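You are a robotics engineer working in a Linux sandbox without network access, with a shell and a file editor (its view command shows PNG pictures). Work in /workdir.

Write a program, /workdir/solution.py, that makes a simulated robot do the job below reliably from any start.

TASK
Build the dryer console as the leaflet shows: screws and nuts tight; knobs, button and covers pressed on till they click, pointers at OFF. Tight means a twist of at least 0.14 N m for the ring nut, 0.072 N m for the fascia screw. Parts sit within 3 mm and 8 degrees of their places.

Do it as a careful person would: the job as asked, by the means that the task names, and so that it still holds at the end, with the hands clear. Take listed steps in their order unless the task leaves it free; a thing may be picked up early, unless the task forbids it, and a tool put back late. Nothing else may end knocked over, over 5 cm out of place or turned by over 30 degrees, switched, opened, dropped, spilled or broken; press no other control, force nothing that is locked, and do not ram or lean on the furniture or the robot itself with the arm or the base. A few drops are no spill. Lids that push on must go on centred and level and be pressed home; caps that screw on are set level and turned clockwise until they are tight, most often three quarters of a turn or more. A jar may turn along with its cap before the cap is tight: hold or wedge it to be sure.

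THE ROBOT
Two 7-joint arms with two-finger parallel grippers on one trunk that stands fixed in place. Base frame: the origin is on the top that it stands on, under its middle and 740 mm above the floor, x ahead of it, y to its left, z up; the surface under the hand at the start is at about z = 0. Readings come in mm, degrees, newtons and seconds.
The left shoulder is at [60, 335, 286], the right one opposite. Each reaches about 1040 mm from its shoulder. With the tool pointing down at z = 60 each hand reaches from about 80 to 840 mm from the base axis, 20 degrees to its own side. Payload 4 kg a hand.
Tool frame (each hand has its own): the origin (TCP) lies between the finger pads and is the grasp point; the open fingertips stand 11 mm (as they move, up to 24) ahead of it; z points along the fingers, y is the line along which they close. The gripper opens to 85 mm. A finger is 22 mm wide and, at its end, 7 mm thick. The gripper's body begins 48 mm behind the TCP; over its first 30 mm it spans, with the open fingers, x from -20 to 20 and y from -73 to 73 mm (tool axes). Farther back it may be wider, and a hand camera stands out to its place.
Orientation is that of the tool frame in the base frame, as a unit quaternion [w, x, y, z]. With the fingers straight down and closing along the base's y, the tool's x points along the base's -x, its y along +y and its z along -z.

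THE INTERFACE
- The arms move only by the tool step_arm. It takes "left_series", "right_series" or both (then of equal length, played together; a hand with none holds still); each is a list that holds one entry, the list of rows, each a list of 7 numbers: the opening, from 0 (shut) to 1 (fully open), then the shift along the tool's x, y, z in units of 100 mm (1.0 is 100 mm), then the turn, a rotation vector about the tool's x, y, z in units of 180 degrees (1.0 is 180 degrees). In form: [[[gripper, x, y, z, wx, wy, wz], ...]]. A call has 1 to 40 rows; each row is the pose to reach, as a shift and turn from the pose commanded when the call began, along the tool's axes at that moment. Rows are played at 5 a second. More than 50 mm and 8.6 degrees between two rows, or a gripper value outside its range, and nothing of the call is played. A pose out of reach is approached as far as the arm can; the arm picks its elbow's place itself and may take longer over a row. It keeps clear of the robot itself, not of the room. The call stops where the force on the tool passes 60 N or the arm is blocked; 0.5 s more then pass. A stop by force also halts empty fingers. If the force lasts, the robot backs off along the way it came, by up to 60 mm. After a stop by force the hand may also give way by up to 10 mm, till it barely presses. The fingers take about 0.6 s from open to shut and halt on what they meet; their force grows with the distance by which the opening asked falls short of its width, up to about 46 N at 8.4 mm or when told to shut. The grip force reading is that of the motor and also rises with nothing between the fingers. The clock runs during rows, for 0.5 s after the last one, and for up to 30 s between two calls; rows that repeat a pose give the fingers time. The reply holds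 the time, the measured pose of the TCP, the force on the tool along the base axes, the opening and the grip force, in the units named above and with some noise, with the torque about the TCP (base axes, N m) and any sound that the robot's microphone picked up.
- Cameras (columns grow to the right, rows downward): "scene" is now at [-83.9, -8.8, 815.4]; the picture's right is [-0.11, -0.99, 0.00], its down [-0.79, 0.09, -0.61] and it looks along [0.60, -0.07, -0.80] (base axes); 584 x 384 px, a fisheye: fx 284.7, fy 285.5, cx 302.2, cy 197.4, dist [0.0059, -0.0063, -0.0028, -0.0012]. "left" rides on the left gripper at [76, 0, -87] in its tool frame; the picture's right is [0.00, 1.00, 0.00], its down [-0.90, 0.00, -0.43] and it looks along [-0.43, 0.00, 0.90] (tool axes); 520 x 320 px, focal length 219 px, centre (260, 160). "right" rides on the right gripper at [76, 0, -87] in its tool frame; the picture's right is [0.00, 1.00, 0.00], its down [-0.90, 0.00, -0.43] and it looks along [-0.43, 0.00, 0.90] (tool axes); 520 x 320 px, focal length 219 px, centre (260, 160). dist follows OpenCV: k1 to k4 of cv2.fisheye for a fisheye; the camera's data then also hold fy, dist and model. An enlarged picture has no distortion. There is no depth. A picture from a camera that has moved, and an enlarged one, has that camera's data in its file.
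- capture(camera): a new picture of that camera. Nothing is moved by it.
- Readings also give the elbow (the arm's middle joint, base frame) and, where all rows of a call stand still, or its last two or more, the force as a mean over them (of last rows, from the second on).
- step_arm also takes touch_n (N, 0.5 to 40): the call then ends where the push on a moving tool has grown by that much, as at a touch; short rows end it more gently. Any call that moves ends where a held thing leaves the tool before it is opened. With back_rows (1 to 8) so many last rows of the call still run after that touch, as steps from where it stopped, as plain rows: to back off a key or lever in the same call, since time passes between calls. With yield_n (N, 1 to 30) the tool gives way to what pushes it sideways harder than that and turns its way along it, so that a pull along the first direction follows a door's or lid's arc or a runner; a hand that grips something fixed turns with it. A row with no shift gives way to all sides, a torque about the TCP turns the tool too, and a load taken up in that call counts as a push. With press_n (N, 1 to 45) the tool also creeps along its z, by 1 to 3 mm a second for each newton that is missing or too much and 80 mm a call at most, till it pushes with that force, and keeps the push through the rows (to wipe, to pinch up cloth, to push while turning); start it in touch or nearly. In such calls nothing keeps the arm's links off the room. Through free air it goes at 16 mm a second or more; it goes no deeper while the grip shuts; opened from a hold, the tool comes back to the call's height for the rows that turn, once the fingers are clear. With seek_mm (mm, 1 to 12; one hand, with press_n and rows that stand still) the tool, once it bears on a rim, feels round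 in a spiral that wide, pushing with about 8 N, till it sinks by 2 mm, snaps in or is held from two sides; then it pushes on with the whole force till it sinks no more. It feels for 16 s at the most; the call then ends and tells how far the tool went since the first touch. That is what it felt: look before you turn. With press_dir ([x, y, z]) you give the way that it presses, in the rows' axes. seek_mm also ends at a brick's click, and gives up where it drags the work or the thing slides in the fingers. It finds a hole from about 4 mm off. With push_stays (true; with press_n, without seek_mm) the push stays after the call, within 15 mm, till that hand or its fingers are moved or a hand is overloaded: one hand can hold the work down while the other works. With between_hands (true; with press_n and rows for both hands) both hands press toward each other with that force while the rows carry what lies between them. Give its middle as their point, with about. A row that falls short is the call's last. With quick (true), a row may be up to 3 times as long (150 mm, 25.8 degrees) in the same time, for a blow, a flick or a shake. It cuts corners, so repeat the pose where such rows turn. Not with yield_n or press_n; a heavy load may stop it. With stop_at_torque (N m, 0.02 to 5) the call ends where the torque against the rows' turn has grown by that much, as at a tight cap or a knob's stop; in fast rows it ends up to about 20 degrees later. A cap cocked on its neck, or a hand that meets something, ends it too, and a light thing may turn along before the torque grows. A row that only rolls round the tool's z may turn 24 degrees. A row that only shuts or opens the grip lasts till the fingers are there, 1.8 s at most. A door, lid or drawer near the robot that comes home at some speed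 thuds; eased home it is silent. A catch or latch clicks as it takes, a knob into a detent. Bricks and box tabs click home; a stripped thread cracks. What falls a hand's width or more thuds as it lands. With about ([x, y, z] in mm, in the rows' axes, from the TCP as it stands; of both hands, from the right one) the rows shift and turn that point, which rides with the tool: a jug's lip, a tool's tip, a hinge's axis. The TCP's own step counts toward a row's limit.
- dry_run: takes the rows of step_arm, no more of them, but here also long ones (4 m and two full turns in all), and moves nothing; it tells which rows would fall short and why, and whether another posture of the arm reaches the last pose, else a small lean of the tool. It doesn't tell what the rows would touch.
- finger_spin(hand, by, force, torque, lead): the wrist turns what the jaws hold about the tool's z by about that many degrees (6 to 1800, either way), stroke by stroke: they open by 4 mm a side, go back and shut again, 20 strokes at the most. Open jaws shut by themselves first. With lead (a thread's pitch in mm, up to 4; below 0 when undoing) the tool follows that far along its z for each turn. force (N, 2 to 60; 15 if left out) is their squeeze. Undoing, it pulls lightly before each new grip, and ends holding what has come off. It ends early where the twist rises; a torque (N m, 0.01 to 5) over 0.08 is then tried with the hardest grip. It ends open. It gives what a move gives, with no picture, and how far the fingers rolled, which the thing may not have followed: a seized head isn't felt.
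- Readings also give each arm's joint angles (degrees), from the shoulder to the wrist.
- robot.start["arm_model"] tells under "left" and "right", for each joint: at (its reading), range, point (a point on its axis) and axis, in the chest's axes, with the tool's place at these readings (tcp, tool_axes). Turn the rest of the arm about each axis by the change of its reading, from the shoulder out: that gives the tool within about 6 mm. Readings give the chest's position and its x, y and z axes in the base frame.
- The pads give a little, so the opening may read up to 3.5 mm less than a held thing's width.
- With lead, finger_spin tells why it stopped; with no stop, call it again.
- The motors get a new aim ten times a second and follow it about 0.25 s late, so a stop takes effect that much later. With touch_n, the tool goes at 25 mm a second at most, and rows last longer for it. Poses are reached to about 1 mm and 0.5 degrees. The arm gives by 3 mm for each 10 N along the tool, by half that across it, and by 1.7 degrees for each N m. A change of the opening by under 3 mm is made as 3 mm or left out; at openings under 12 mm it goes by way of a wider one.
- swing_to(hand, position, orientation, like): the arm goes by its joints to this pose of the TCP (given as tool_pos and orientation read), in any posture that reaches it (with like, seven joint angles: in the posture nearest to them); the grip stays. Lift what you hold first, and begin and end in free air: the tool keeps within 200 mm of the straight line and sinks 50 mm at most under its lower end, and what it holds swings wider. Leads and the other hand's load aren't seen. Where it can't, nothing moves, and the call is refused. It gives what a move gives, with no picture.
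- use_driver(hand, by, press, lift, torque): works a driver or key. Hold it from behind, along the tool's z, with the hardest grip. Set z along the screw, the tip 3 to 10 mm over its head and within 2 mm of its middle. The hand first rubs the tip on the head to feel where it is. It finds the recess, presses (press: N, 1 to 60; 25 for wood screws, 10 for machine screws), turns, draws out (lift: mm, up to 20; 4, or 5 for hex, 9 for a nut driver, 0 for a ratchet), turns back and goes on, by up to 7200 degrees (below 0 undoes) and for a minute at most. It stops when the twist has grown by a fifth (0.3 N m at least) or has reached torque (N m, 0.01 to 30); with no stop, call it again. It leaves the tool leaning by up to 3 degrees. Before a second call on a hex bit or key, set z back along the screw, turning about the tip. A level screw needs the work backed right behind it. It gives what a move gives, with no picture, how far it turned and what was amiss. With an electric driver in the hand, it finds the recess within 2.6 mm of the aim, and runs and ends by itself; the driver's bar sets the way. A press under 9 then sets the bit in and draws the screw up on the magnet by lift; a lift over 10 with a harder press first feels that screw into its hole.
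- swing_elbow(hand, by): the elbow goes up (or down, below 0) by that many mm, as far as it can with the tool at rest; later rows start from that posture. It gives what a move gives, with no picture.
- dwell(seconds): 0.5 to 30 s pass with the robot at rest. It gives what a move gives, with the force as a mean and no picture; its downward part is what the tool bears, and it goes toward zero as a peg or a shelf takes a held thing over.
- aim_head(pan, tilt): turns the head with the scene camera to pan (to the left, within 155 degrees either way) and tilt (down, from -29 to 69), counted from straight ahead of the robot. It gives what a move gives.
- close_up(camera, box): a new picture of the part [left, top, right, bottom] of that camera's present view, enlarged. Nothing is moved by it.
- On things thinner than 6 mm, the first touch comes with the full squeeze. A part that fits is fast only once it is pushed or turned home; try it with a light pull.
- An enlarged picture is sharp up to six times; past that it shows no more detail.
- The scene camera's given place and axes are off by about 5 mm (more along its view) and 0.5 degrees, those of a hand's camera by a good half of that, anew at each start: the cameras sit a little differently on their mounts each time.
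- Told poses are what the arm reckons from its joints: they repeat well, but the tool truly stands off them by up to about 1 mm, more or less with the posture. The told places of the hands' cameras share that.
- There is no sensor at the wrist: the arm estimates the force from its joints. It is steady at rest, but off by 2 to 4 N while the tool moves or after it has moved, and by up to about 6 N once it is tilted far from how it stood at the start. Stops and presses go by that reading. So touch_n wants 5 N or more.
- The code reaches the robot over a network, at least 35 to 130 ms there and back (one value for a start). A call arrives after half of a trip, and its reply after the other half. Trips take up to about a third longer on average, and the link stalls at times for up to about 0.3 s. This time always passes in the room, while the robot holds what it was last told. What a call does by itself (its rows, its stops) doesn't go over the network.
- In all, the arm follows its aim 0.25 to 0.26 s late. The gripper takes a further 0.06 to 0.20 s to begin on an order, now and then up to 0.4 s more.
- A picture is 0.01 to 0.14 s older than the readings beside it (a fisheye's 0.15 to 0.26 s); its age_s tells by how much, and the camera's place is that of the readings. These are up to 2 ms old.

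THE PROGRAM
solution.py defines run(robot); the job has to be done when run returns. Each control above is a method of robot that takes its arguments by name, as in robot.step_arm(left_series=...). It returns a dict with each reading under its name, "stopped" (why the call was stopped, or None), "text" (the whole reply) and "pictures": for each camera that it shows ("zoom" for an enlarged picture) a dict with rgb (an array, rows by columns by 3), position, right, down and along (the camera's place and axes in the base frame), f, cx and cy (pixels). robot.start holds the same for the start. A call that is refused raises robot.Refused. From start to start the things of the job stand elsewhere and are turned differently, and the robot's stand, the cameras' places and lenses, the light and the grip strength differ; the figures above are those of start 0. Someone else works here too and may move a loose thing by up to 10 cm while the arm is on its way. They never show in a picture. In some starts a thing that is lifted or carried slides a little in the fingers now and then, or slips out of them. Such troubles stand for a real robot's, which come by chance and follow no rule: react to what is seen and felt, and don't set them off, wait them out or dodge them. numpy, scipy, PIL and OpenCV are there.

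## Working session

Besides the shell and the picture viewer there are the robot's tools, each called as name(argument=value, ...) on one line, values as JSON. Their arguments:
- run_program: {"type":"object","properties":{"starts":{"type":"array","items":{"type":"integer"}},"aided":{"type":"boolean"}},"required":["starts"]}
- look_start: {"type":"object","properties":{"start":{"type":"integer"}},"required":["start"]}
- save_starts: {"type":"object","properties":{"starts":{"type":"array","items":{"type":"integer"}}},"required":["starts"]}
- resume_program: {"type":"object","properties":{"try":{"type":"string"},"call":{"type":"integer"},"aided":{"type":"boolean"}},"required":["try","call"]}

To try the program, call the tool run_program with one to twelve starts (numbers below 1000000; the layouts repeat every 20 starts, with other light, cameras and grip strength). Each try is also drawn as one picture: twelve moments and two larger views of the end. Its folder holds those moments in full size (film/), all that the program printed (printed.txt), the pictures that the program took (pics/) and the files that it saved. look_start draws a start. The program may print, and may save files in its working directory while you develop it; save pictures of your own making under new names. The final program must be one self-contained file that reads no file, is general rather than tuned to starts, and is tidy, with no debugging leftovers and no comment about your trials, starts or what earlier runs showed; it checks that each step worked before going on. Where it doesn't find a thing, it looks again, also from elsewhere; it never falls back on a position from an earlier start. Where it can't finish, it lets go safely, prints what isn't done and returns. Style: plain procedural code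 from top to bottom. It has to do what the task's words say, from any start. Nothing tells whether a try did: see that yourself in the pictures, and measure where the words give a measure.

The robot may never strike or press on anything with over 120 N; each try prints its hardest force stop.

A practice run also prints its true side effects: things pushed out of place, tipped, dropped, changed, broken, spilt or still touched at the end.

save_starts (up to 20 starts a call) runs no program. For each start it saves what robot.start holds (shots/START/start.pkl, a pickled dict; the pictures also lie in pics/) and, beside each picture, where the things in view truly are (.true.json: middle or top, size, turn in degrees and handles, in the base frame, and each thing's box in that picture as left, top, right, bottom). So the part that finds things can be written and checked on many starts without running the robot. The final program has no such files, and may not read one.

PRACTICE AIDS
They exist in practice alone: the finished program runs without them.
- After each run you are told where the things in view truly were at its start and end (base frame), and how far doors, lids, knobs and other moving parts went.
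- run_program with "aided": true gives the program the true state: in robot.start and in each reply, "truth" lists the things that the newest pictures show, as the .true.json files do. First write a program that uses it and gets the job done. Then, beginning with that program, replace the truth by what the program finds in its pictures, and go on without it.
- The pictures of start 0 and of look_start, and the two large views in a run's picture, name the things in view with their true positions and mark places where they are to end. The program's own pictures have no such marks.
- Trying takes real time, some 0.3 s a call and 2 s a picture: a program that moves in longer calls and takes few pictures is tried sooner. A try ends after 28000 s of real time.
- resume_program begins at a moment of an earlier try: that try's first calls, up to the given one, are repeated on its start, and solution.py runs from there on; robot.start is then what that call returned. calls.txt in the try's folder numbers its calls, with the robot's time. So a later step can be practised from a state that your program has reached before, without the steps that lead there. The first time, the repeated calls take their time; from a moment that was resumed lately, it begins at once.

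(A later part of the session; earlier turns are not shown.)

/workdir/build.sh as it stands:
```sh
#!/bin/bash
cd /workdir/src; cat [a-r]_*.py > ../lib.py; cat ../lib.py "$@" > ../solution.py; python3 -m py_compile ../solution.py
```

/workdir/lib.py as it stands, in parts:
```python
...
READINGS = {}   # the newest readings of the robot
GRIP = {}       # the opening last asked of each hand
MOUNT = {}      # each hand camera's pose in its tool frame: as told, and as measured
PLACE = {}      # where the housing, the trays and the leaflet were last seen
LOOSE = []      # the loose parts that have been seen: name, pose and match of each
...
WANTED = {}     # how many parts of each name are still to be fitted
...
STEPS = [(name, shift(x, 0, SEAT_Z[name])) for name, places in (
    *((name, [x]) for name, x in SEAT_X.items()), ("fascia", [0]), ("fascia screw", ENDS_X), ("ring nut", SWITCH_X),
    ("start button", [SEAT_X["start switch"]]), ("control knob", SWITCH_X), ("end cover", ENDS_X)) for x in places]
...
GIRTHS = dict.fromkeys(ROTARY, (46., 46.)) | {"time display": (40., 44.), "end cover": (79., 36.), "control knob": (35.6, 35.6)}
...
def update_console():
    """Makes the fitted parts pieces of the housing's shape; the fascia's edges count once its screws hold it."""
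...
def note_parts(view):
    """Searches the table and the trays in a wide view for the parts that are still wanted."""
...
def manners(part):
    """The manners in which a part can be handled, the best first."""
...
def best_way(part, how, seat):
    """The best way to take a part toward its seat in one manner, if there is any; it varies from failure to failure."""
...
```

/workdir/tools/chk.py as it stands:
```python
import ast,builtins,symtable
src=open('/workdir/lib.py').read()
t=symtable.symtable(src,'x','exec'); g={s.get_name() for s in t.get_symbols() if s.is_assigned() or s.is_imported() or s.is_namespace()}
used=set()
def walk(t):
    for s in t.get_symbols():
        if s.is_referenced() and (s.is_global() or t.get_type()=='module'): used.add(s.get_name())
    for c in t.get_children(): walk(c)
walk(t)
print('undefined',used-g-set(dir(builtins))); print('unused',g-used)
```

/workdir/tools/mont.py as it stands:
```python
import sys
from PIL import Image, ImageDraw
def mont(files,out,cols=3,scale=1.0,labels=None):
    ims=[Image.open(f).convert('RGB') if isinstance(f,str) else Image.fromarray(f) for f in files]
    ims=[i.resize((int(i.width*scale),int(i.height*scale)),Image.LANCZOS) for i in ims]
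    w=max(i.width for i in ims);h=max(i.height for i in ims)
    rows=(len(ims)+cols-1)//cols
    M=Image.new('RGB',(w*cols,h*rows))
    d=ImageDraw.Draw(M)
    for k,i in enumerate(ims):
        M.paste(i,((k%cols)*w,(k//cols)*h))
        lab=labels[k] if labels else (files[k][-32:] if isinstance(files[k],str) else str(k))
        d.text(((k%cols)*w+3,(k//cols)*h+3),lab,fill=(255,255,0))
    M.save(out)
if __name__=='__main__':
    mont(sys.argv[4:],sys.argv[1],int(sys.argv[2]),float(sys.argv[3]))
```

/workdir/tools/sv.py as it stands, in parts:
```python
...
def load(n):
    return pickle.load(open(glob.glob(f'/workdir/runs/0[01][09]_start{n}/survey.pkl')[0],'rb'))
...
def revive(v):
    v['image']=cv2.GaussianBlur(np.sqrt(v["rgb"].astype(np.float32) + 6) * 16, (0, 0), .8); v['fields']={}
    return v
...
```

```bash
cd /workdir && cat src/z_dev.py tools/t9.py tools/sv.py
```

```text
# ================================================================ development only
import pickle as _pickle, time as _time, sys as _sys, traceback as _tb
np.set_printoptions(precision=2, suppress=True, linewidth=170)
_LOG = open("log.txt", "a")
_R = [None]
def say(*a):
    print(*a, file=_LOG, flush=True)
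class Logged:
    def __init__(self, robot):
        self._r, self.start, self.Refused, self.n, self.t0, self.t = robot, robot.start, robot.Refused, 0, _time.time(), 0
        _R[0] = self
    def __getattr__(self, name):
        def call(**k):
            self.n += 1
            try:
                r = getattr(self._r, name)(**k)
            except self.Refused as e:
                say(self.n, name, "REFUSED", e); raise
            h = k.get("hand") or k.get("camera") or ("left" if "left_series" in k else "right")
            opt = {a: b for a, b in k.items() if not a.endswith("_series") and a not in ("hand", "position", "orientation", "like", "camera")}
            f = _sys._getframe(1); who = []
            while f and len(who) < 2:
                if f.f_code.co_name not in ("play", "move", "call", "set_grip", "<lambda>", "snap", "look", "_w"): who.append(f.f_code.co_name)
                f = f.f_back
            if h + "_tool_pos" in r:
                _pickle.dump((self.n, name, h, k, {a: b for a, b in r.items() if a not in ("pictures", "truth")}), open("moves.pkl", "ab"))
                self.t = r['time']
                extra = [f"{a}:{b}" for a, b in r.items() if not a.startswith(("left_", "right_", "chest", "head pan")) and "joints allow" not in a and a not in ("text", "time", "stopped", "truth", "pictures") and not a.startswith("stopped")]
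                say(self.n, f"t={r['time']} rt={_time.time() - self.t0:.0f}", "<".join(who), name, h[0], len(k[h + "_series"][0]) if h + "_series" in k else "", opt or "", r[h + "_tool_pos"], "F", r[h + "_force"], "w", r[h + "_grip_width"], r[h + "_finger_force"], "j", [round(j) for j in r[h + "_joint angles"]], ("STOP " + r["stopped"][:150]) if r["stopped"] else "", *extra)
            return r
        return call
def keep(name, thing):
    def strip(t):
        if isinstance(t, dict): return {k: strip(v) for k, v in t.items() if k not in ("image", "fields", "drawn", "is_new")}
        if isinstance(t, (list, tuple)): return type(t)(strip(v) for v in t)
        return t
    _pickle.dump(strip(thing), open(name + ".pkl", "wb"))
_NAMES = {id(s): n for n, s in SHAPES.items()}
_fit0, _count = fit, [0]
def fit(view, shape, prior, sigma, axes=None):
    pose, q = _fit0(view, shape, prior, sigma, axes)
    who = _sys._getframe(1).f_code.co_name
    if view["rgb"].shape[1] < 600 and who != "fit_lying_screw":
        _tag(view)
        name = _NAMES.get(id(shape), "?")
        a = prior if axes is None else axes
        say("   fit", view["tag"], name, f"q={q:.2f}", as_vector(pose).round(1), "d", as_vector(inverse(a) @ pose @ inverse(prior) @ a).round(1), "W" * (max(sigma[:3]) > 3))
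        colour = (0, 255, 255) if max(sigma[:3]) > 3 else (255, 0, 0)
        for p in visible_edges(view, shape, pose)[1]:
            cv2.circle(view["drawn"], tuple(int(x) for x in ((p - .5) * 16).round()), 8, colour, -1, cv2.LINE_AA, 4)
        cv2.imwrite(view["tag"] + ".jpg", view["drawn"][..., ::-1])
        view["fits"].append((name, prior, sigma, axes, pose, q, list(view["covers"]), shape if name == "housing" else None))
        keep(view["tag"], view)
    return pose, q
def _tag(view):
    if "tag" not in view:
        _count[0] += 1; view["tag"] = f"v{_count[0]:03d}"; view["drawn"] = view["rgb"].copy(); view["fits"] = []
        cv2.putText(view["drawn"], str(_count[0]), (4, 22), 0, .8, (255, 255, 0), 2)
_fls0 = fit_lying_screw
def fit_lying_screw(view, point, level, doubt):
    pose, q = _fls0(view, point, level, doubt); _tag(view)
    say("   speck", view["tag"], point.round(0), f"q={q:.2f}", as_vector(pose).round(1))
    for p in visible_edges(view, SHAPES["fascia screw"], pose)[1]:
        cv2.circle(view["drawn"], tuple(int(x) for x in ((p - .5) * 16).round()), 8, (255, 0, 0), -1, cv2.LINE_AA, 4)
    cv2.imwrite(view["tag"] + ".jpg", view["drawn"][..., ::-1]); view["point"] = point; view["level"] = level; keep(view["tag"], view)
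    return pose, q
_pan0, _pans = panorama, [0]
def panorama(robot, hand):
    v = _pan0(robot, hand); _pans[0] += 1
    keep(f"p{_pans[0]:02d}", v); cv2.imwrite(f"p{_pans[0]:02d}.jpg", v["rgb"][..., ::-1]); return v
_survey0 = survey
def survey(robot, hand, x, y, **k):
    _survey0(robot, hand, x, y, **k)
    say(f"   SURVEY p{_pans[0]:02d}", {k[:7]: as_vector(p)[[0, 1, 5]].round(0).tolist() for k, p in PLACE.items()}, [(p["name"][:9], *p["pose"][:2, 3].round().astype(int).tolist(), round(p["match"], 2)) for p in LOOSE])
_plan0 = plan
def plan(part, seat):
    t = _time.process_time(); w = _plan0(part, seat)
    if w is None: return say("   plan NONE")
    say("   plan", w["hand"], "w", w["span"], "lean", w["lean"], "hand", hand_terms(w["hand"], part["pose"] @ inverse(w["held"])).round(0), "target", as_vector(w["target"]).round(0), f"{_time.process_time() - t:.1f}s"); return w
_back0 = back_off
def back_off(robot):
    e = _sys.exc_info()[1]
    if e: say("!! MISHAP", e)
    _back0(robot)
_install0 = install
def _state():
    return dict(MOUNT=MOUNT, PLACE=PLACE, LOOSE=LOOSE, WANTED=WANTED, GRIP=GRIP, LOST=LOST, READINGS=READINGS, call=_R[0].n)
def install(robot, name, seat):
    k = [i for i, s in enumerate(STEPS) if s[1] is seat][0]
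    if not __import__("os").path.exists(f"s{k:02d}.pkl"): keep(f"s{k:02d}", _state())
    say(f"== step {k} {name} call {_R[0].n} t={_R[0].t}")
    return _install0(robot, name, seat)
def resume(robot, path, k, last=99, before=None, check=False):
    import glob
    robot = Logged(robot)
    s = _pickle.load(open(glob.glob(f"/workdir/runs/{path}*/s{k:02d}.pkl")[0], "rb"))
    MOUNT.update(s["MOUNT"]); PLACE.update(s["PLACE"]); LOOSE[:] = s["LOOSE"]; GRIP.update(s["GRIP"]); READINGS.update(s["READINGS"]); robot.n = s["call"]
    FITTED[:] = STEPS[:k]; update_console()
    if "left_tool_pos" in robot.start: READINGS.update({a: b for a, b in robot.start.items() if a.startswith(HANDS)})
    try:
        if before: before(robot)
        for name, seat in STEPS[k:last]:
            if (install(robot, name, seat) or check) and WANTED["fascia"]: check_seats(robot); check = False
    except Exception: say(_tb.format_exc()); print(_tb.format_exc()[-300:])
    back_off(robot)
_run0 = run
def run(robot):
    try: _run0(Logged(robot))
    except Exception: say(_tb.format_exc()); raise
_ft0 = fit_tumbled
def fit_tumbled(view, name, point, levels):
    global fit
    f, fit = fit, _fit0
    try: pose, q = _ft0(view, name, point, levels)
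    finally: fit = f
    _tag(view); sh = SHAPES[name]
    say("   tumbled", view["tag"], name, point.round(0), f"q={q:.2f}", middle_of(name, pose).round(0), f"tilt {tilt_of(pose):.0f} col {colour_share(view, sh | dict(dabs=sh['dabs'] * [.8, .8, .7]), pose):.2f}")
    for p in visible_edges(view, sh, pose)[1]:
        cv2.circle(view["drawn"], tuple(int(x) for x in ((p - .5) * 16).round()), 12, (255, 0, 0), -1, cv2.LINE_AA, 4)
    cv2.putText(view["drawn"], f"{name} {q:.2f}", (70, 22), 0, .7, (255, 255, 0), 2)
    cv2.imwrite(view["tag"] + ".jpg", view["drawn"][..., ::-1]); view.update(point=point, levels=levels, name=name, result=(pose, q)); keep(view["tag"], view)
    return pose, q
import sys,time,os; sys.path.insert(0,'/workdir/tools')
from sv import *
np.set_printoptions(precision=1,suppress=True,linewidth=170)
d=glob.glob(f'/workdir/runs/{sys.argv[1]}')[0]
s=pickle.load(open(d+'/s00.pkl','rb'))
PLACE.update(s['PLACE']); LOOSE[:]=s['LOOSE']; WANTED.update(s['WANTED']); READINGS.update(s['READINGS'])
only=sys.argv[2:] 
I=lambda a:' '.join(str(int(round(x))) for x in a)
for name,seat in STEPS:
    parts=[p for p in LOOSE if p['name']==name and p['match']>.55]
    if not parts: print(sys.argv[1],name,'MISSING'); FITTED.append((name,seat)); update_console(); continue
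    part=max(parts,key=promise)
    for i in range(4):
        t=time.time()
        w=plan(part,seat)
        if w is None: print(sys.argv[1],name,"NO GRIP",round(time.time()-t,1)); break
        pl=PLACE['housing']@w['target']@inverse(w['held'])
        if not only or any(o in name for o in only) or w['lean'] or i: print(sys.argv[1],name[-6:],w['hand'][0],round(w['span']),w['lean'],'|',I(hand_terms(w['hand'],part['pose']@inverse(w['held']))[:4]),'->',I(w['target'][[0,2],3]),'| tilt',I([tilt_of(pl@DOWN)]),f'slack {slack(w["hand"],pl):.0f} room {w["room"]:.0f} {time.time()-t:.1f}s')
        part['pose']=raised(PLACE['housing']@w['target'],w['stop'])
        if is_on(part,seat): break
    forget(part); FITTED.append((name,seat)); update_console()
import sys,pickle,glob,json
sys.path.insert(0,'/workdir'); sys.path.insert(0,'/workdir/tools')
import numpy as np, cv2
from mont import mont
def load(n):
    return pickle.load(open(glob.glob(f'/workdir/runs/0[01][09]_start{n}/survey.pkl')[0],'rb'))
def truth(n):
    out=[]
    for f in glob.glob(f'/workdir/shots/{n}/pics/000_*.true.json'):
        for t in json.load(open(f))['things']:
            if not any(o['name']==t['name'] and np.linalg.norm(np.array(o['centre'])-t['centre'])<2 for o in out): out.append(t)
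    return out
import lib
from lib import *
def revive(v):
    v['image']=cv2.GaussianBlur(np.sqrt(v["rgb"].astype(np.float32) + 6) * 16, (0, 0), .8); v['fields']={}
    return v
def draw(view,items,scale=1):
    im=cv2.resize(view['rgb'],None,fx=scale,fy=scale,interpolation=cv2.INTER_CUBIC).copy()
    for shape,pose,col in items:
        _,px,_=visible_edges(view,shape,pose)
        for p in px: cv2.circle(im,tuple(int(x) for x in ((p*scale-.5)*16).round()),10,col,-1,cv2.LINE_AA,4)
    return im
def crop(view,im,point,half,scale=1,out=None):
    p=project(view,np.array(point,float))*scale
    c=cv2.getRectSubPix(im,(int(2*half*scale),int(2*half*scale)),(float(p[0]),float(p[1])))
    return c if out is None else cv2.resize(c,(out,out),interpolation=cv2.INTER_CUBIC)
```

```bash
cd /workdir && cat > /tmp/g1.py <<'EOF'
import sys,time,os,re; sys.path.insert(0,'/workdir/tools')
from sv import *
import lib
d=glob.glob(f'/workdir/runs/{sys.argv[1]}')[0]
s=pickle.load(open(d+'/s00.pkl','rb'))
MOUNT.update(s['MOUNT']); READINGS.update(s['READINGS']); GRIP.update(s['GRIP'])
update_console()
PLACE.update({k:v for k,v in s['PLACE'].items()})
g0=lib.is_gone
def g(view,part):
    r=g0(view,part)
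    if r: print('  pruned',part['name'],part['pose'][:3,3].round(),round(part['match'],2))
    return r
lib.is_gone=g
for k in range(2,6):
    v=revive(pickle.load(open(d+f'/p{k:02d}.pkl','rb')))
    note_parts(v)
cnt=Counter(p['name'] for p in LOOSE if p['match']>.55)
print(sys.argv[1],{k:cnt[k]-v for k,v in WANTED.items() if cnt[k]!=v}, 'rest' , 'fascia rest' in PLACE)
t=time.time()
for p in LOOSE:
    if p['name'] in ('control knob','end cover','timer switch') or p['name'] in GIRTHS:
        seat=[s for n,s in STEPS if n==p['name']][0]
        ms=[m for m in manners(p) if 'tray' in m['goals']]
        if ms:
            w=best_way(p,ms[0],seat); print('  cross',p['name'],None if w is None else (w['hand'],w['span']),end=';')
print(round(time.time()-t))
EOF
(timeout 550 python3 /tmp/g1.py 040_start51 > /tmp/g1a.txt 2>&1; timeout 250 python3 /tmp/g1.py 040_start58 >> /tmp/g1a.txt 2>&1) & (timeout 550 python3 /tmp/g1.py 040_start66 > /tmp/g1b.txt 2>&1; timeout 250 python3 /tmp/g1.py 040_start72 >> /tmp/g1b.txt 2>&1); wait; cut -c1-600 /tmp/g1a.txt /tmp/g1b.txt | head -50
```

```text
040_start51 {'fascia screw': -2} rest True
  cross timer switch ('right', 58.0);  cross heat switch ('right', 58.0);  cross signal switch ('right', 58.0);  cross time display ('right', 52.0);  cross end cover ('right', 91.0);  cross end cover ('right', 91.0);  cross end cover ('right', 91.0);  cross control knob ('left', 47.6);  cross control knob ('left', 47.6);  cross control knob ('left', 47.6);3
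  pruned end cover [494.  88.   7.] 0.52
040_start58 {'fascia screw': -2} rest True
  cross timer switch ('right', 58.0);  cross heat switch ('right', 58.0);  cross signal switch ('right', 58.0);  cross time display ('right', 52.0);  cross end cover ('right', 91.0);  cross end cover ('right', 91.0);  cross control knob ('left', 47.6);  cross control knob ('left', 47.6);  cross control knob ('left', 47.6);  cross end cover ('left', 91.0);3
  pruned end cover [525. 442.   8.] 0.49
040_start66 {'fascia screw': -2} rest True
  cross timer switch ('right', 58.0);  cross heat switch ('right', 58.0);  cross signal switch ('right', 58.0);  cross time display ('right', 52.0);  cross end cover ('right', 91.0);  cross end cover ('right', 91.0);  cross control knob ('left', 47.6);  cross control knob ('left', 47.6);  cross control knob ('left', 47.6);3
040_start72 {'fascia screw': -2} rest True
  cross timer switch ('right', 58.0);  cross heat switch ('right', 58.0);  cross signal switch ('right', 58.0);  cross time display ('right', 52.0);  cross end cover ('right', 91.0);  cross end cover ('right', 91.0);  cross control knob ('left', 47.6);  cross control knob ('left', 47.6);  cross control knob ('left', 47.6);3
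```

```bash
cd /workdir && cat src/a_geom.py src/c_motion.py
```

```text
"""Builds the dryer console as its leaflet shows.

Lengths are in mm, angles in degrees, forces in N. A pose is a 4 x 4 matrix. Every part has its origin
in the middle of its foot; its x runs along the console toward the start button, its y toward OFF.
"""
from collections import Counter
from functools import cache
from itertools import islice, product

import cv2
import numpy as np
from scipy.optimize import least_squares
from scipy.spatial import cKDTree
from scipy.spatial.transform import Rotation

HANDS = ("left", "right")
SIDE = {"left": 1, "right": -1}
SHOULDER = {"left": np.array([60., 335., 286.]), "right": np.array([60., -335., 286.])}
UPPER_ARM, FOREARM, WRIST_TO_TCP = 420.8, 314.4, 309.5
JOINT_ENDS = np.array([170., 100., 170., 140., 170., 113., 170.])
DOWN = np.diag([-1., 1., -1., 1.])

READINGS = {}   # the newest readings of the robot
GRIP = {}       # the opening last asked of each hand
MOUNT = {}      # each hand camera's pose in its tool frame: as told, and as measured
PLACE = {}      # where the housing, the trays and the leaflet were last seen
LOOSE = []      # the loose parts that have been seen: name, pose and match of each
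LOST = []       # places where a part went missing and that haven't been searched since
FAILED = []     # name and pose of the part at each attempt that failed
FITTED = []     # name and seat of each part that has been fitted
WANTED = {}     # how many parts of each name are still to be fitted
RANDOM = np.random.default_rng(0)


class Mishap(Exception):
    """An attempt went wrong; another may do better."""


class Trouble(Exception):
    """A step can't be done."""


# ---------------------------------------------------------------- poses

def shift(x=0., y=0., z=0.):
    pose = np.eye(4)
    pose[:3, 3] = x, y, z
    return pose


def turn(x=0., y=0., z=0.):
    pose = np.eye(4)
    pose[:3, :3] = Rotation.from_rotvec([x, y, z], degrees=True).as_matrix()
    return pose


def inverse(pose):
    return np.linalg.inv(pose)


def carry(pose, points):
    return np.asarray(points, float) @ pose[:3, :3].T + pose[:3, 3]


def as_vector(pose):
    return np.r_[pose[:3, 3], Rotation.from_matrix(pose[:3, :3]).as_rotvec(degrees=True)]


def as_pose(vector):
    return shift(*vector[:3]) @ turn(*vector[3:])


def wrap(angle, period=360.):
    return (angle + period / 2) % period - period / 2


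def bearing(vector):
    return np.degrees(np.arctan2(vector[1], vector[0]))


def yaw_of(pose):
    return bearing(pose[:3, 0])


def tilt_of(pose):
    return np.degrees(np.arccos(np.clip(pose[2, 2], -1, 1)))


def angle_between(a, b):
    return np.linalg.norm(as_vector(inverse(a) @ b)[3:])


def upright(point, yaw):
    return shift(*point) @ turn(z=yaw)


def apart(a, b):
    return np.linalg.norm(a[:2, 3] - b[:2, 3])


def raised(pose, by):
    return shift(z=by) @ pose


# ---------------------------------------------------------------- moving the arms

def note(reply):
    READINGS.update({key: value for key, value in reply.items() if key.startswith(HANDS)})
    if "left the tool" in (reply.get("stopped") or ""):
        raise Mishap("it slipped from the fingers")
    return reply


def tool(hand):
    w, x, y, z = READINGS[hand + "_orientation"]
    pose = shift(*READINGS[hand + "_tool_pos"])
    pose[:3, :3] = Rotation.from_quat([x, y, z, w]).as_matrix()
    return pose


def opening(hand):
    return READINGS[hand + "_grip_width"]


def azimuth(hand, point):
    return bearing(np.asarray(point)[:2] - SHOULDER[hand][:2])


def hand_pose(point, yaw, lean=(0., 0.)):
    """Fingers down; at yaw 180 the camera is on the far side. lean is a level rotation vector."""
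    return shift(*point) @ turn(*lean) @ turn(z=yaw) @ DOWN


def hand_terms(hand, pose):
    """Point, yaw and lean of a pose, the yaw counted so that no move passes the wrist's end stop."""
    axis = np.cross([0, 0, -1.], pose[:3, 2])
    lean = axis[:2] / max(np.linalg.norm(axis), 1e-9) * tilt_of(pose @ DOWN)
    yaw = yaw_of(turn(*-lean) @ pose @ DOWN)
    ahead = azimuth(hand, carry(pose, [0, 0, -WRIST_TO_TCP]))
    return np.r_[pose[:3, 3], ahead + (yaw - ahead) % 360, lean]


def awkwardness(hand, pose):
    """How far the wrist is rolled from the middle of its range."""
    return abs(wrap(hand_terms(hand, pose)[3] - azimuth(hand, pose[:3, 3]) - 180))


def at_ease(hand, point):
    """Fingers down at a point, with the wrist in the middle of its range."""
    return hand_pose(point, 180 + azimuth(hand, point))


def lies_over(pose):
    return tilt_of(pose @ DOWN) > 30


def arm_pose(hand, joints):
    a, b, c, d, e, f, g = joints * SIDE[hand] ** np.arange(1, 8)
    return shift(*SHOULDER[hand]) @ turn(z=-a) @ turn(y=b) @ shift(z=UPPER_ARM) @ turn(z=c) @ turn(y=d) \
        @ shift(z=FOREARM) @ turn(z=e) @ turn(y=f) @ shift(z=WRIST_TO_TCP) @ turn(z=g + 180)


def joints_for(hand, pose):
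    """The joint angles that reach a pose with the elbow up; a hand that lies over may have its wrist bent back."""
    span = carry(pose, [0, 0, -WRIST_TO_TCP]) - SHOULDER[hand]
    bend = np.arccos(np.clip((span @ span - UPPER_ARM ** 2 - FOREARM ** 2) / (2 * UPPER_ARM * FOREARM), -1, 1))
    pitch = np.arctan2(np.hypot(*span[:2]), span[2]) - np.arctan2(FOREARM * np.sin(bend), UPPER_ARM + FOREARM * np.cos(bend))
    wrist = inverse(turn(z=bearing(span)) @ turn(y=np.degrees(pitch + bend))) @ pose @ turn(z=180)
    wrist = Rotation.from_matrix(wrist[:3, :3]).as_euler("ZYZ", degrees=True) * [SIDE[hand], 1, SIDE[hand]]
    if lies_over(pose):
        wrist = min(wrist, wrap(wrist * [1, -1, 1] + [180, 0, 180]), key=lambda angles: abs(angles).max())
    return np.r_[-SIDE[hand] * bearing(span), np.degrees(pitch), 0, np.degrees(bend), wrist]


def slack(hand, pose):
    """How many degrees the joint that is nearest to its end has left at a pose; below 0 the pose is out of reach."""
    joints = joints_for(hand, pose)
    return min(joints[3] - 22, *(JOINT_ENDS - abs(joints))[:7 if lies_over(pose) else 6])


def play(robot, hand, poses, grips=None, **options):
    """Plays poses that are given in the tool's present frame."""
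    grips = grips or [GRIP[hand]] * len(poses)
    GRIP[hand] = grips[-1]
    rows = [[grip / 85] + (as_vector(pose) / [100, 100, 100, 180, 180, 180]).tolist() for grip, pose in zip(grips, poses)]
    return note(robot.step_arm(**{hand + "_series": [rows]}, **options))


def path_through(hand, poses, step=45.):
    """Straight lines from the first pose through the others, as hand terms at most step mm and 8 degrees apart."""
    here, path = hand_terms(hand, poses[0]), []
    roll, wrist = here[3] - azimuth(hand, here) - 180, -SIDE[hand] * READINGS[hand + "_joint angles"][6]
    if abs(roll) > 130 and roll * wrist < 0:
        here[3] -= 360 * np.sign(roll)
    for pose in poses[1:]:
        way = hand_terms(hand, pose) - here
        if abs(wrap(way[3])) < 35:
            way[3] = wrap(way[3])
        count = int(max(np.linalg.norm(way[:3]) / step, (abs(way[3]) + np.linalg.norm(way[4:])) / 8)) + 1
        path += [here + way * (i + 1) / count for i in range(count)]
        here = here + way
    return path


def move(robot, hand, *goals, grip=None, step=45., rest=0, **options):
    """Goes through the goals in straight lines."""
    if grip is not None:
        GRIP[hand] = float(np.clip(grip, 0, 85))
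    path = path_through(hand, [tool(hand), *goals], step)
    path += path[-1:] * rest
    while True:
        count, back = 1, inverse(tool(hand))
        while count < min(40, len(path)) and abs(path[count][3] - path[0][3]) < 140:
            count += 1
        reply = play(robot, hand, [back @ hand_pose(t[:3], t[3], t[4:]) for t in path[:count]], **options)
        path = path[count:]
        if not path or reply["stopped"] or "out of reach" in reply["text"]:
            return reply


def set_grip(robot, hand, width, rows=1):
    GRIP[hand] = float(np.clip(width, 0, 85))
    play(robot, hand, [np.eye(4)] * rows)
    return opening(hand)


def swing(robot, hand, goal):
    """Brings the arm by its joints to a pose with the elbow up, in stages that keep the TCP near the straight line."""
    first, last, origin = np.array(READINGS[hand + "_joint angles"]), joints_for(hand, goal), tool(hand)[:3, 3]
    count, bearers = int(abs(last - first).max() / 45) + 1, np.eye(7)[:, [0, 1, 3]]
    for share in np.arange(1, count + 1) / count:
        joints, point = first + share * (last - first), origin + share * (goal[:3, 3] - origin)

        def misses(by):
            angles = joints + bearers @ by
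            return np.r_[(arm_pose(hand, angles)[:3, 3] - point) * [1, 1, 5], 100 * max(0, angles[3] - JOINT_ENDS[3])]

        joints = joints + bearers @ least_squares(misses, np.zeros(3)).x
        pose = arm_pose(hand, joints)
        x, y, z, w = Rotation.from_matrix(pose[:3, :3]).as_quat().tolist()
        try:
            note(robot.swing_to(hand=hand, position=pose[:3, 3].tolist(), orientation=[w, x, y, z], like=joints.tolist()))
        except robot.Refused:
            if share == 1:
                raise Mishap(f"the {hand} arm can't swing round there") from None
```

```bash
cd /workdir && cat src/b_shapes.py
```

```text
# ---------------------------------------------------------------- shapes
# An edge is a row of points with their directions. Blocks and drums hide what lies behind them.

def line(a, b, step=2.5, margin=1.2):
    a, b = np.array(a, float), np.array(b, float)
    length = np.linalg.norm(b - a)
    along = np.linspace(margin, length - margin, max(2, int(length / step)))
    return np.c_[a + np.outer(along, b - a) / length, np.tile((b - a) / length, (len(along), 1))]


def frame(hx, hy, z, x=0., y=0., step=2.5, margin=1.2):
    corners = [(x - hx, y - hy, z), (x + hx, y - hy, z), (x + hx, y + hy, z), (x - hx, y + hy, z)]
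    return np.vstack([line(corners[i - 1], corners[i], step, margin) for i in range(4)])


def ring(r, z, x=0., y=0., step=2.):
    a = np.linspace(0, 2 * np.pi, max(12, int(2 * np.pi * r / step)), endpoint=False)
    return np.c_[x + r * np.cos(a), y + r * np.sin(a), z + 0 * a, -np.sin(a), np.cos(a), 0 * a]


def cage(hx, hy, z0, z1):
    posts = [line((x, y, z0), (x, y, z1), 4.) for x in (-hx, hx) for y in (-hy, hy)]
    return np.vstack([frame(hx, hy, z0, step=4.), frame(hx, hy, z1)] + posts)


def make_shape(edges, blocks=(), drums=(), face=0., period=360., size=20., colour=None, dabs=(), tilt=.3):
    """face: height of the edges that it is searched by; period: the turn after which they look the same;
    dabs: points that have its colour; tilt: how far it may lean where it lies."""
    cell = float(np.clip(size / 19, 1., 4.))
    play = [max(cell, 1.5), max(cell, 1.5), 1.5 + tilt / 2, tilt, tilt, np.degrees(cell / size) if period else .01]
    return dict(edges=np.vstack(edges), blocks=list(blocks), drums=list(drums), face=face, period=period, rest=np.eye(4),
                size=size, colour=colour, dabs=np.array(dabs, float).reshape(-1, 3), cell=cell, play=play)


def solid(blocks):
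    return dict(blocks=blocks, drums=[], rest=np.eye(4))


def dabs_round(r, z):
    return ring(r, z, step=9.)[:, :3]


def tip_length(width):
    """How far the fingertips stand ahead of the TCP at this opening."""
    return np.sqrt(57.15 ** 2 - (width / 2 - 5.9) ** 2) - 32.75


def gripper_blocks(width):
    half, tip = width / 2, tip_length(width)
    blocks = [(-38, 38, -42, 42, -160, -62), (-20, 20, -74, 74, -80, -46)]
    for x, inner, outer, back, front in ((11.8, half - .3, half + 7.3, tip - 40, tip),
                                         (11.8, half + 5, half + 17, tip - 45, tip - 8),
                                         (16, half, half + 28, tip - 70, tip - 35),
                                         (20.5, min(half, 6 + half / 2), half + 24, -62, tip - 48)):
        blocks += [(-x, x, inner, outer, back, front), (-x, x, -outer, -inner, back, front)]
    return blocks


@cache
def hand_points(width):
    """Points on the outside of the fingers, the gripper, its camera and the wrist, in the tool frame."""
    half, tip = width / 2, tip_length(width)
    cuts = [(6.5, 0, 7, 0), (9.6, 0, 7, 1.5), (11, 0, 7, 5), (11, 0, 7, 14), (11, 0, 7, 26), (7.5, 7, 11.5, 6),
            (7.5, 7, 14, 13), (7.5, 7, 14, 26), (14, 0, 32, 43)]
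    points = [frame(hx, (outer - inner) / 2, tip - back, 0, side * (half + (inner + outer) / 2), 2.3, 0.)
              for hx, inner, outer, back in cuts for side in (-1, 1)]
    boxes = [(18, 64 + half / 4, -65, 0), (17, 20, -85, 85), (27, 45, -140, 65)] + [(12, 22, z, -40) for z in (-85, -100, -122)]
    points += [frame(*box, step=10., margin=0.) for box in boxes] + [ring(44, z, step=20.) for z in range(-100, -350, -60)]
    return np.vstack(points)[:, :3]


def finger_shape(width):
    """The outline that the two fingertips show to the hand's camera, in the tool frame."""
    tip, edges = tip_length(width), []
    for side in (-1, 1):
        inner, outer = side * width / 2, side * (width / 2 + 6.5)
        edges += [line((10.27, inner, tip - 2.4), (10.27, outer, tip - 2.4), .3),
                  line((11, outer, tip - 4), (11, outer, tip - 14), .8),
                  line((6, inner, tip), (-6, inner, tip), 1.), line((-11, inner, tip - 4), (-11, inner, tip - 31), 1.5)]
        a = np.radians(np.linspace(100, 170, 6))
        edges.append(np.c_[5 * np.cos(a) - 6, inner + 0 * a, tip - 5 + 5 * np.sin(a), -np.sin(a), 0 * a, np.cos(a)])
    return make_shape(edges)


SEAT_X = {"timer switch": -155.2, "heat switch": -82., "signal switch": -8.8,
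          "buzzer": 48.2, "time display": 108.1, "start switch": 168.1}
ROTARY = ("timer switch", "heat switch", "signal switch")
TAB_Y = dict.fromkeys(ROTARY, 20.5) | {"time display": 17.5}
KEYED = (*TAB_Y, "housing", "fascia", "control knob")
SCREW_X = 212.
TRAYS = {"left": "knob tray", "right": "switch tray"}
WORK_AREA = np.array([(150., -850.), (850., 480.)])
TRAY_Z, FLOOR_Z, RIM_Z, FASCIA_Z, REST_Z = 4., 5., 33., 38., 16.
SEAT_Z = dict.fromkeys(SEAT_X, FLOOR_Z) | {"fascia": RIM_Z, "fascia screw": 27.5, "ring nut": FASCIA_Z, "start button": 40.5,
                                           "control knob": 40., "end cover": 26.}

# The leaflet's steps: each part with its seat on the housing.
SWITCH_X, ENDS_X = [SEAT_X[name] for name in ROTARY], [-SCREW_X, SCREW_X]
STEPS = [(name, shift(x, 0, SEAT_Z[name])) for name, places in (
    *((name, [x]) for name, x in SEAT_X.items()), ("fascia", [0]), ("fascia screw", ENDS_X), ("ring nut", SWITCH_X),
    ("start button", [SEAT_X["start switch"]]), ("control knob", SWITCH_X), ("end cover", ENDS_X)) for x in places]

SCREW_HEAD = 12.2                                   # from a screw's tip to the middle of its head
LYING_SCREW = shift(z=4.65) @ turn(y=-76) @ shift(z=-SCREW_HEAD)    # its head over the origin, its tip toward x
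BOARD = shift(z=5) @ turn(x=60)                     # the leaflet's board, from the left end of its foot


def housing_shape():
    edges = [frame(229.8, 35.7, RIM_Z, step=4.), frame(198.2, 26.3, RIM_Z, step=4.)]
    edges += [line((-230, y, 3.8), (230, y, 3.8), 8.) for y in (-47.8, 47.8)]
    edges += [ring(2.78, RIM_Z, x, step=1.) for x in (-SCREW_X, SCREW_X)]
    edges += [ring(r, 13.4, SEAT_X["buzzer"], step=3.) for r in (11.34, 14.6)]
    pockets = [(name, 17.25, 17.25) for name in ROTARY] + [("time display", 22.3, 14.25), ("start switch", 11.3, 11.3)]
    for name, hx, hy in pockets:
        edges += [frame(hx + wall, hy + wall, z, SEAT_X[name], step=3., margin=2.) for wall, z in ((0, 13.2), (3.3, 13.4))]
    edges += [frame(13.15, 13.15, 3.9, SEAT_X[name], step=3.) for name in ROTARY]
    walls = [(-230, 230, 26.2, 35.8, 0, RIM_Z), (-230, 230, -35.8, -26.2, 0, RIM_Z),
             (198.1, 230, -35.8, 35.8, 0, RIM_Z), (-230, -198.1, -35.8, 35.8, 0, RIM_Z), (-230, 230, -48, 48, 0, 3.8)]
    return make_shape(edges, walls, face=RIM_Z, period=180., size=235., colour="dark",
                      dabs=[(x, y, RIM_Z) for x in range(-220, 221, 20) for y in (-31, 31)])


def fascia_shape():
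    edges = [frame(222, 29, 5, step=4.), frame(18, 10, 5, SEAT_X["time display"]), ring(5, 5, SEAT_X["start switch"], step=1.5)]
    edges += [ring(6.7, 5, SEAT_X[name], step=1.5) for name in ROTARY] + [ring(3, 5, x, step=1.) for x in (-SCREW_X, SCREW_X)]
    edges += [ring(1.15, 5, SEAT_X["buzzer"] + x, y) for x, y in [(0, 0), *ring(6, 0, step=4.)[::2, :2]]]
    return make_shape(edges, [(-222, 222, -29, 29, 0, 5)], face=5., period=180., size=225., colour="cream",
                      dabs=[(x, y, 5) for x in range(-210, 211, 20) for y in (-15, 15)])


def switch_shape(colour):
    edges = [cage(16.7, 16.7, .25, 27.9), ring(5.9, 42), ring(2.2, 56), frame(6.2, 3, 16.2, y=19.8)]
    return make_shape(edges, [(-16.9, 16.9, -16.9, 16.9, 0, 28), (-6.3, 6.3, 16, 23, 4, 16.3)],
                      [(0, 0, 6, 28, 42), (0, 0, 3, 43, 55.3)], 27.9, 90., 26., colour, dabs_round(13, 28))


def cover_shape():
    edges = [frame(17.65, 39.65, 22), ring(10.3, 11.7), ring(6.7, 11.7)]
    edges += [line((x, -36, 12), (x, 36, 12), 5.) for x in (-17.65, -14.8, 14.8, 17.65)]
    edges += [line((-17.65, y, 0), (17.65, y, 0), 4.) for y in (-39.65, -36.7, 36.7, 39.65)]
    edges += [line((x, y, 0), (x, y, 22), 4.) for x in (-17.65, 17.65) for y in (-39.65, 39.65)]
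    blocks = [(-17.8, 17.8, -39.8, 39.8, 12, 22), (-17.8, 17.8, 36.7, 39.8, 0, 22), (-17.8, 17.8, -39.8, -36.7, 0, 22)]
    return make_shape(edges, blocks, [], 22., 180., 45., "dark", [(x, y, 22) for x in (-10, 10) for y in range(-30, 31, 15)], 4.)


def tray_shape(hx, hy, tools, z=12.):
    edges = [frame(hx - d, hy - d, z, step=6., margin=14.) for d in (0., 2.6)]
    rims = [(-hx, hx, y - 2, y + 2, 0, z) for y in (2 - hy, hy - 2)] + [(x - 2, x + 2, -hy, hy, 0, z) for x in (2 - hx, hx - 2)]
    return make_shape(edges, rims + tools, [], z, 180., 190.) | dict(extent=(hx, hy))


SHAPES = {
    "housing": housing_shape(),
    "fascia": fascia_shape(),
    "timer switch": switch_shape("white"),
    "heat switch": switch_shape("blue"),
    "signal switch": switch_shape("green"),
    "buzzer": make_shape([ring(10.95, .2), ring(10.95, 25), ring(2, 26)], [], [(0, 0, 11, 0, 25)],
                         25., 0., 12., "orange", dabs_round(7, 26)),
    "time display": make_shape([cage(21.8, 13.7, .25, 27.8), frame(16.05, 7.05, 33.1, step=1.5)],
                               [(-21.9, 21.9, -13.9, 13.9, 0, 27.9), (-17.4, 17.4, -9.2, 9.2, 28, 33), (-6.3, 6.3, 13, 20, 4, 16.3)],
                               [], 30.5, 180., 27., "dark", [(x, y, 28) for x in (-20, -10, 0, 10, 20) for y in (-11.5, 11.5)]),
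    "start switch": make_shape([cage(10.8, 10.8, .25, 27.8), ring(3.6, 43)], [(-10.9, 10.9, -10.9, 10.9, 0, 27.9)],
                               [(0, 0, 4, 28, 42.5)], 27.8, 90., 16., "red", dabs_round(8, 28)),
    "end cover": cover_shape(),
    "ring nut": make_shape([ring(r, z) for r in (10.6, 6.8) for z in (0, 8.1)], [], [(0, 0, 10.6, 0, 8.1)],
                           8., 0., 12., "grey", dabs_round(8.7, 8)),
    "control knob": make_shape([ring(12.7, 0), ring(17.8, 0), ring(17.8, 7.9), ring(15.7, 23.7), ring(13.9, 25.9)], [],
                               [(0, 0, 17.8, 0, 7.9), (0, 0, 15.6, 7.9, 23.7), (0, 0, 13.9, 23.7, 25.9)],
                               24., 0., 19., "dark", dabs_round(10, 26)),
    "start button": make_shape([ring(4.6, 0), ring(10.9, 0), ring(10.9, 11.3), ring(9.4, 12.9)], [],
                               [(0, 0, 10.9, 0, 11.3), (0, 0, 9.4, 11.3, 12.9)], 12., 0., 12., "green", dabs_round(6, 13)),
    "fascia screw": make_shape([ring(r, z, step=1.) for r, z in ((1.6, 0), (4.45, 10.7), (4.45, 13.7), (3.5, 14.8))], [],
                               [(0, 0, 2.4, 1.3, 10.7), (0, 0, 4.45, 10.7, 13.7), (0, 0, 3.5, 13.7, 14.8)], 14., 0., 10.),
    "post": make_shape([ring(7.75, 0), ring(7.75, 13.5), ring(2.6, 13.5, step=1.)], [], [(0, 0, 7.75, 0, 13.5)], 13.5, 0., 9.),
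    "fascia rest": make_shape([frame(6.5, 40, REST_Z, x) for x in (-117, 135)] + [frame(150, 12, 5, step=6.)],
                              [(-123.5, -110.5, -40, 40, 0, REST_Z), (128.5, 141.5, -40, 40, 0, REST_Z), (-150, 150, -12, 12, 0, 5)], size=155.),
    "knob tray": tray_shape(94, 164.5, [(43, 75, -125, -18, 0, 34), (55, 62, -18, 80, 0, 18)]),
    "switch tray": tray_shape(89, 164, []),
    "leaflet": make_shape([frame(210, 148.5, 0, -210, 148.5, 5.)], [(-420, 0, 0, 297, -170, 0)], size=400.) | dict(rest=BOARD),
}

TABLE = solid([(-2000, 2000, -2000, 2000, -50, -5)]) | dict(size=2000.)

# How each part is handled. width: between the pads; tips: the height at which the fingertips grasp it; yaws: of the
# hand on it; asides: how far off the pads' middle it may be held; mouth and stop: its heights over its seat where it
# meets the seat's mouth and where it comes to a stop.
ALL_ROUND, ASIDES, LEANS = range(0, 360, 15), (0, 3, -3, 7, -7), (0, 12, -12, 24, -24, 36, -36)
HANDLING = {name: dict(zip(("width", "tips", "yaws", "asides", "mouth", "stop"), row), base=np.eye(4)) for name, *row in (
    *((name, 33.9, 15., (90, 270), ASIDES, 8.5, 0.) for name in ROTARY),
    ("buzzer", 21.8, 13., ALL_ROUND, ASIDES, 8.5, 0.),
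    ("time display", 43.9, 15., (90, 270), ASIDES, 8.5, 0.),
    ("start switch", 21.8, 16., (0, 90, 180, 270), ASIDES, 8.5, 0.),
    ("fascia", 58., .7, (0, 180), ASIDES, 15., 0.),
    ("fascia screw", 8.7, 7., ALL_ROUND, ASIDES, 10.5, 5.5),
    ("ring nut", 21.2, 1., ALL_ROUND, ASIDES, 9., 4.5),
    ("start button", 21.6, 4., ALL_ROUND, ASIDES, 7.5, 3.),
    ("control knob", 31.9, 12., ALL_ROUND, ASIDES, 21., 3.),
    ("end cover", 36., 13., (90, 270), (0, 14, -14, 24, -24), 7., 3.4))}

# A screw on its side is taken across its head, and stood in a hole by laying the hand over. Where that can't be done,
# it is taken in any manner that is free and laid on the fascia first.
BY_ITS_HEAD = HANDLING["fascia screw"] | dict(tips=.7, yaws=(0, 180), base=inverse(LYING_SCREW))
BY_ITS_SHANK = BY_ITS_HEAD | dict(width=4.8, asides=(0,), base=inverse(LYING_SCREW) @ shift(x=13))
ANYHOW = BY_ITS_HEAD | dict(width=14.5, yaws=ALL_ROUND, base=inverse(LYING_SCREW) @ shift(x=4))
SCREW_ON_ITS_SIDE = [BY_ITS_HEAD | dict(lean=lean, asides=asides, goals=["seat"])
                     for lean, asides in ((-8, (4.5, 6.5)), (-3, (6, 8.5)), (-14, (2.5,)))] \
    + [how | dict(lean=lean, goals=["fascia"]) for lean in LEANS[:5] for how in (BY_ITS_HEAD, BY_ITS_SHANK, ANYHOW)]

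# Any other part that has toppled is taken with the hand leaning by the first angle, turned up by the second and set on
# a tray, where it rocks onto its foot. The girths, along its y and its x, leave room for a tab on either side.
RIGHTINGS = ((-35, 90), (-25, 85), (-12, 75), (0, 65), (55, 90), (35, 70), (0, 0))
GIRTHS = dict.fromkeys(ROTARY, (46., 46.)) | {"time display": (40., 44.), "end cover": (79., 36.), "control knob": (35.6, 35.6)}
```

```bash
cd /workdir && ./build.sh z_dev.py && python3 tools/chk.py | head; cp -r src old/src041
```

```text
undefined set()
unused {'run', 'ANYHOW', 'BY_ITS_SHANK'}
```

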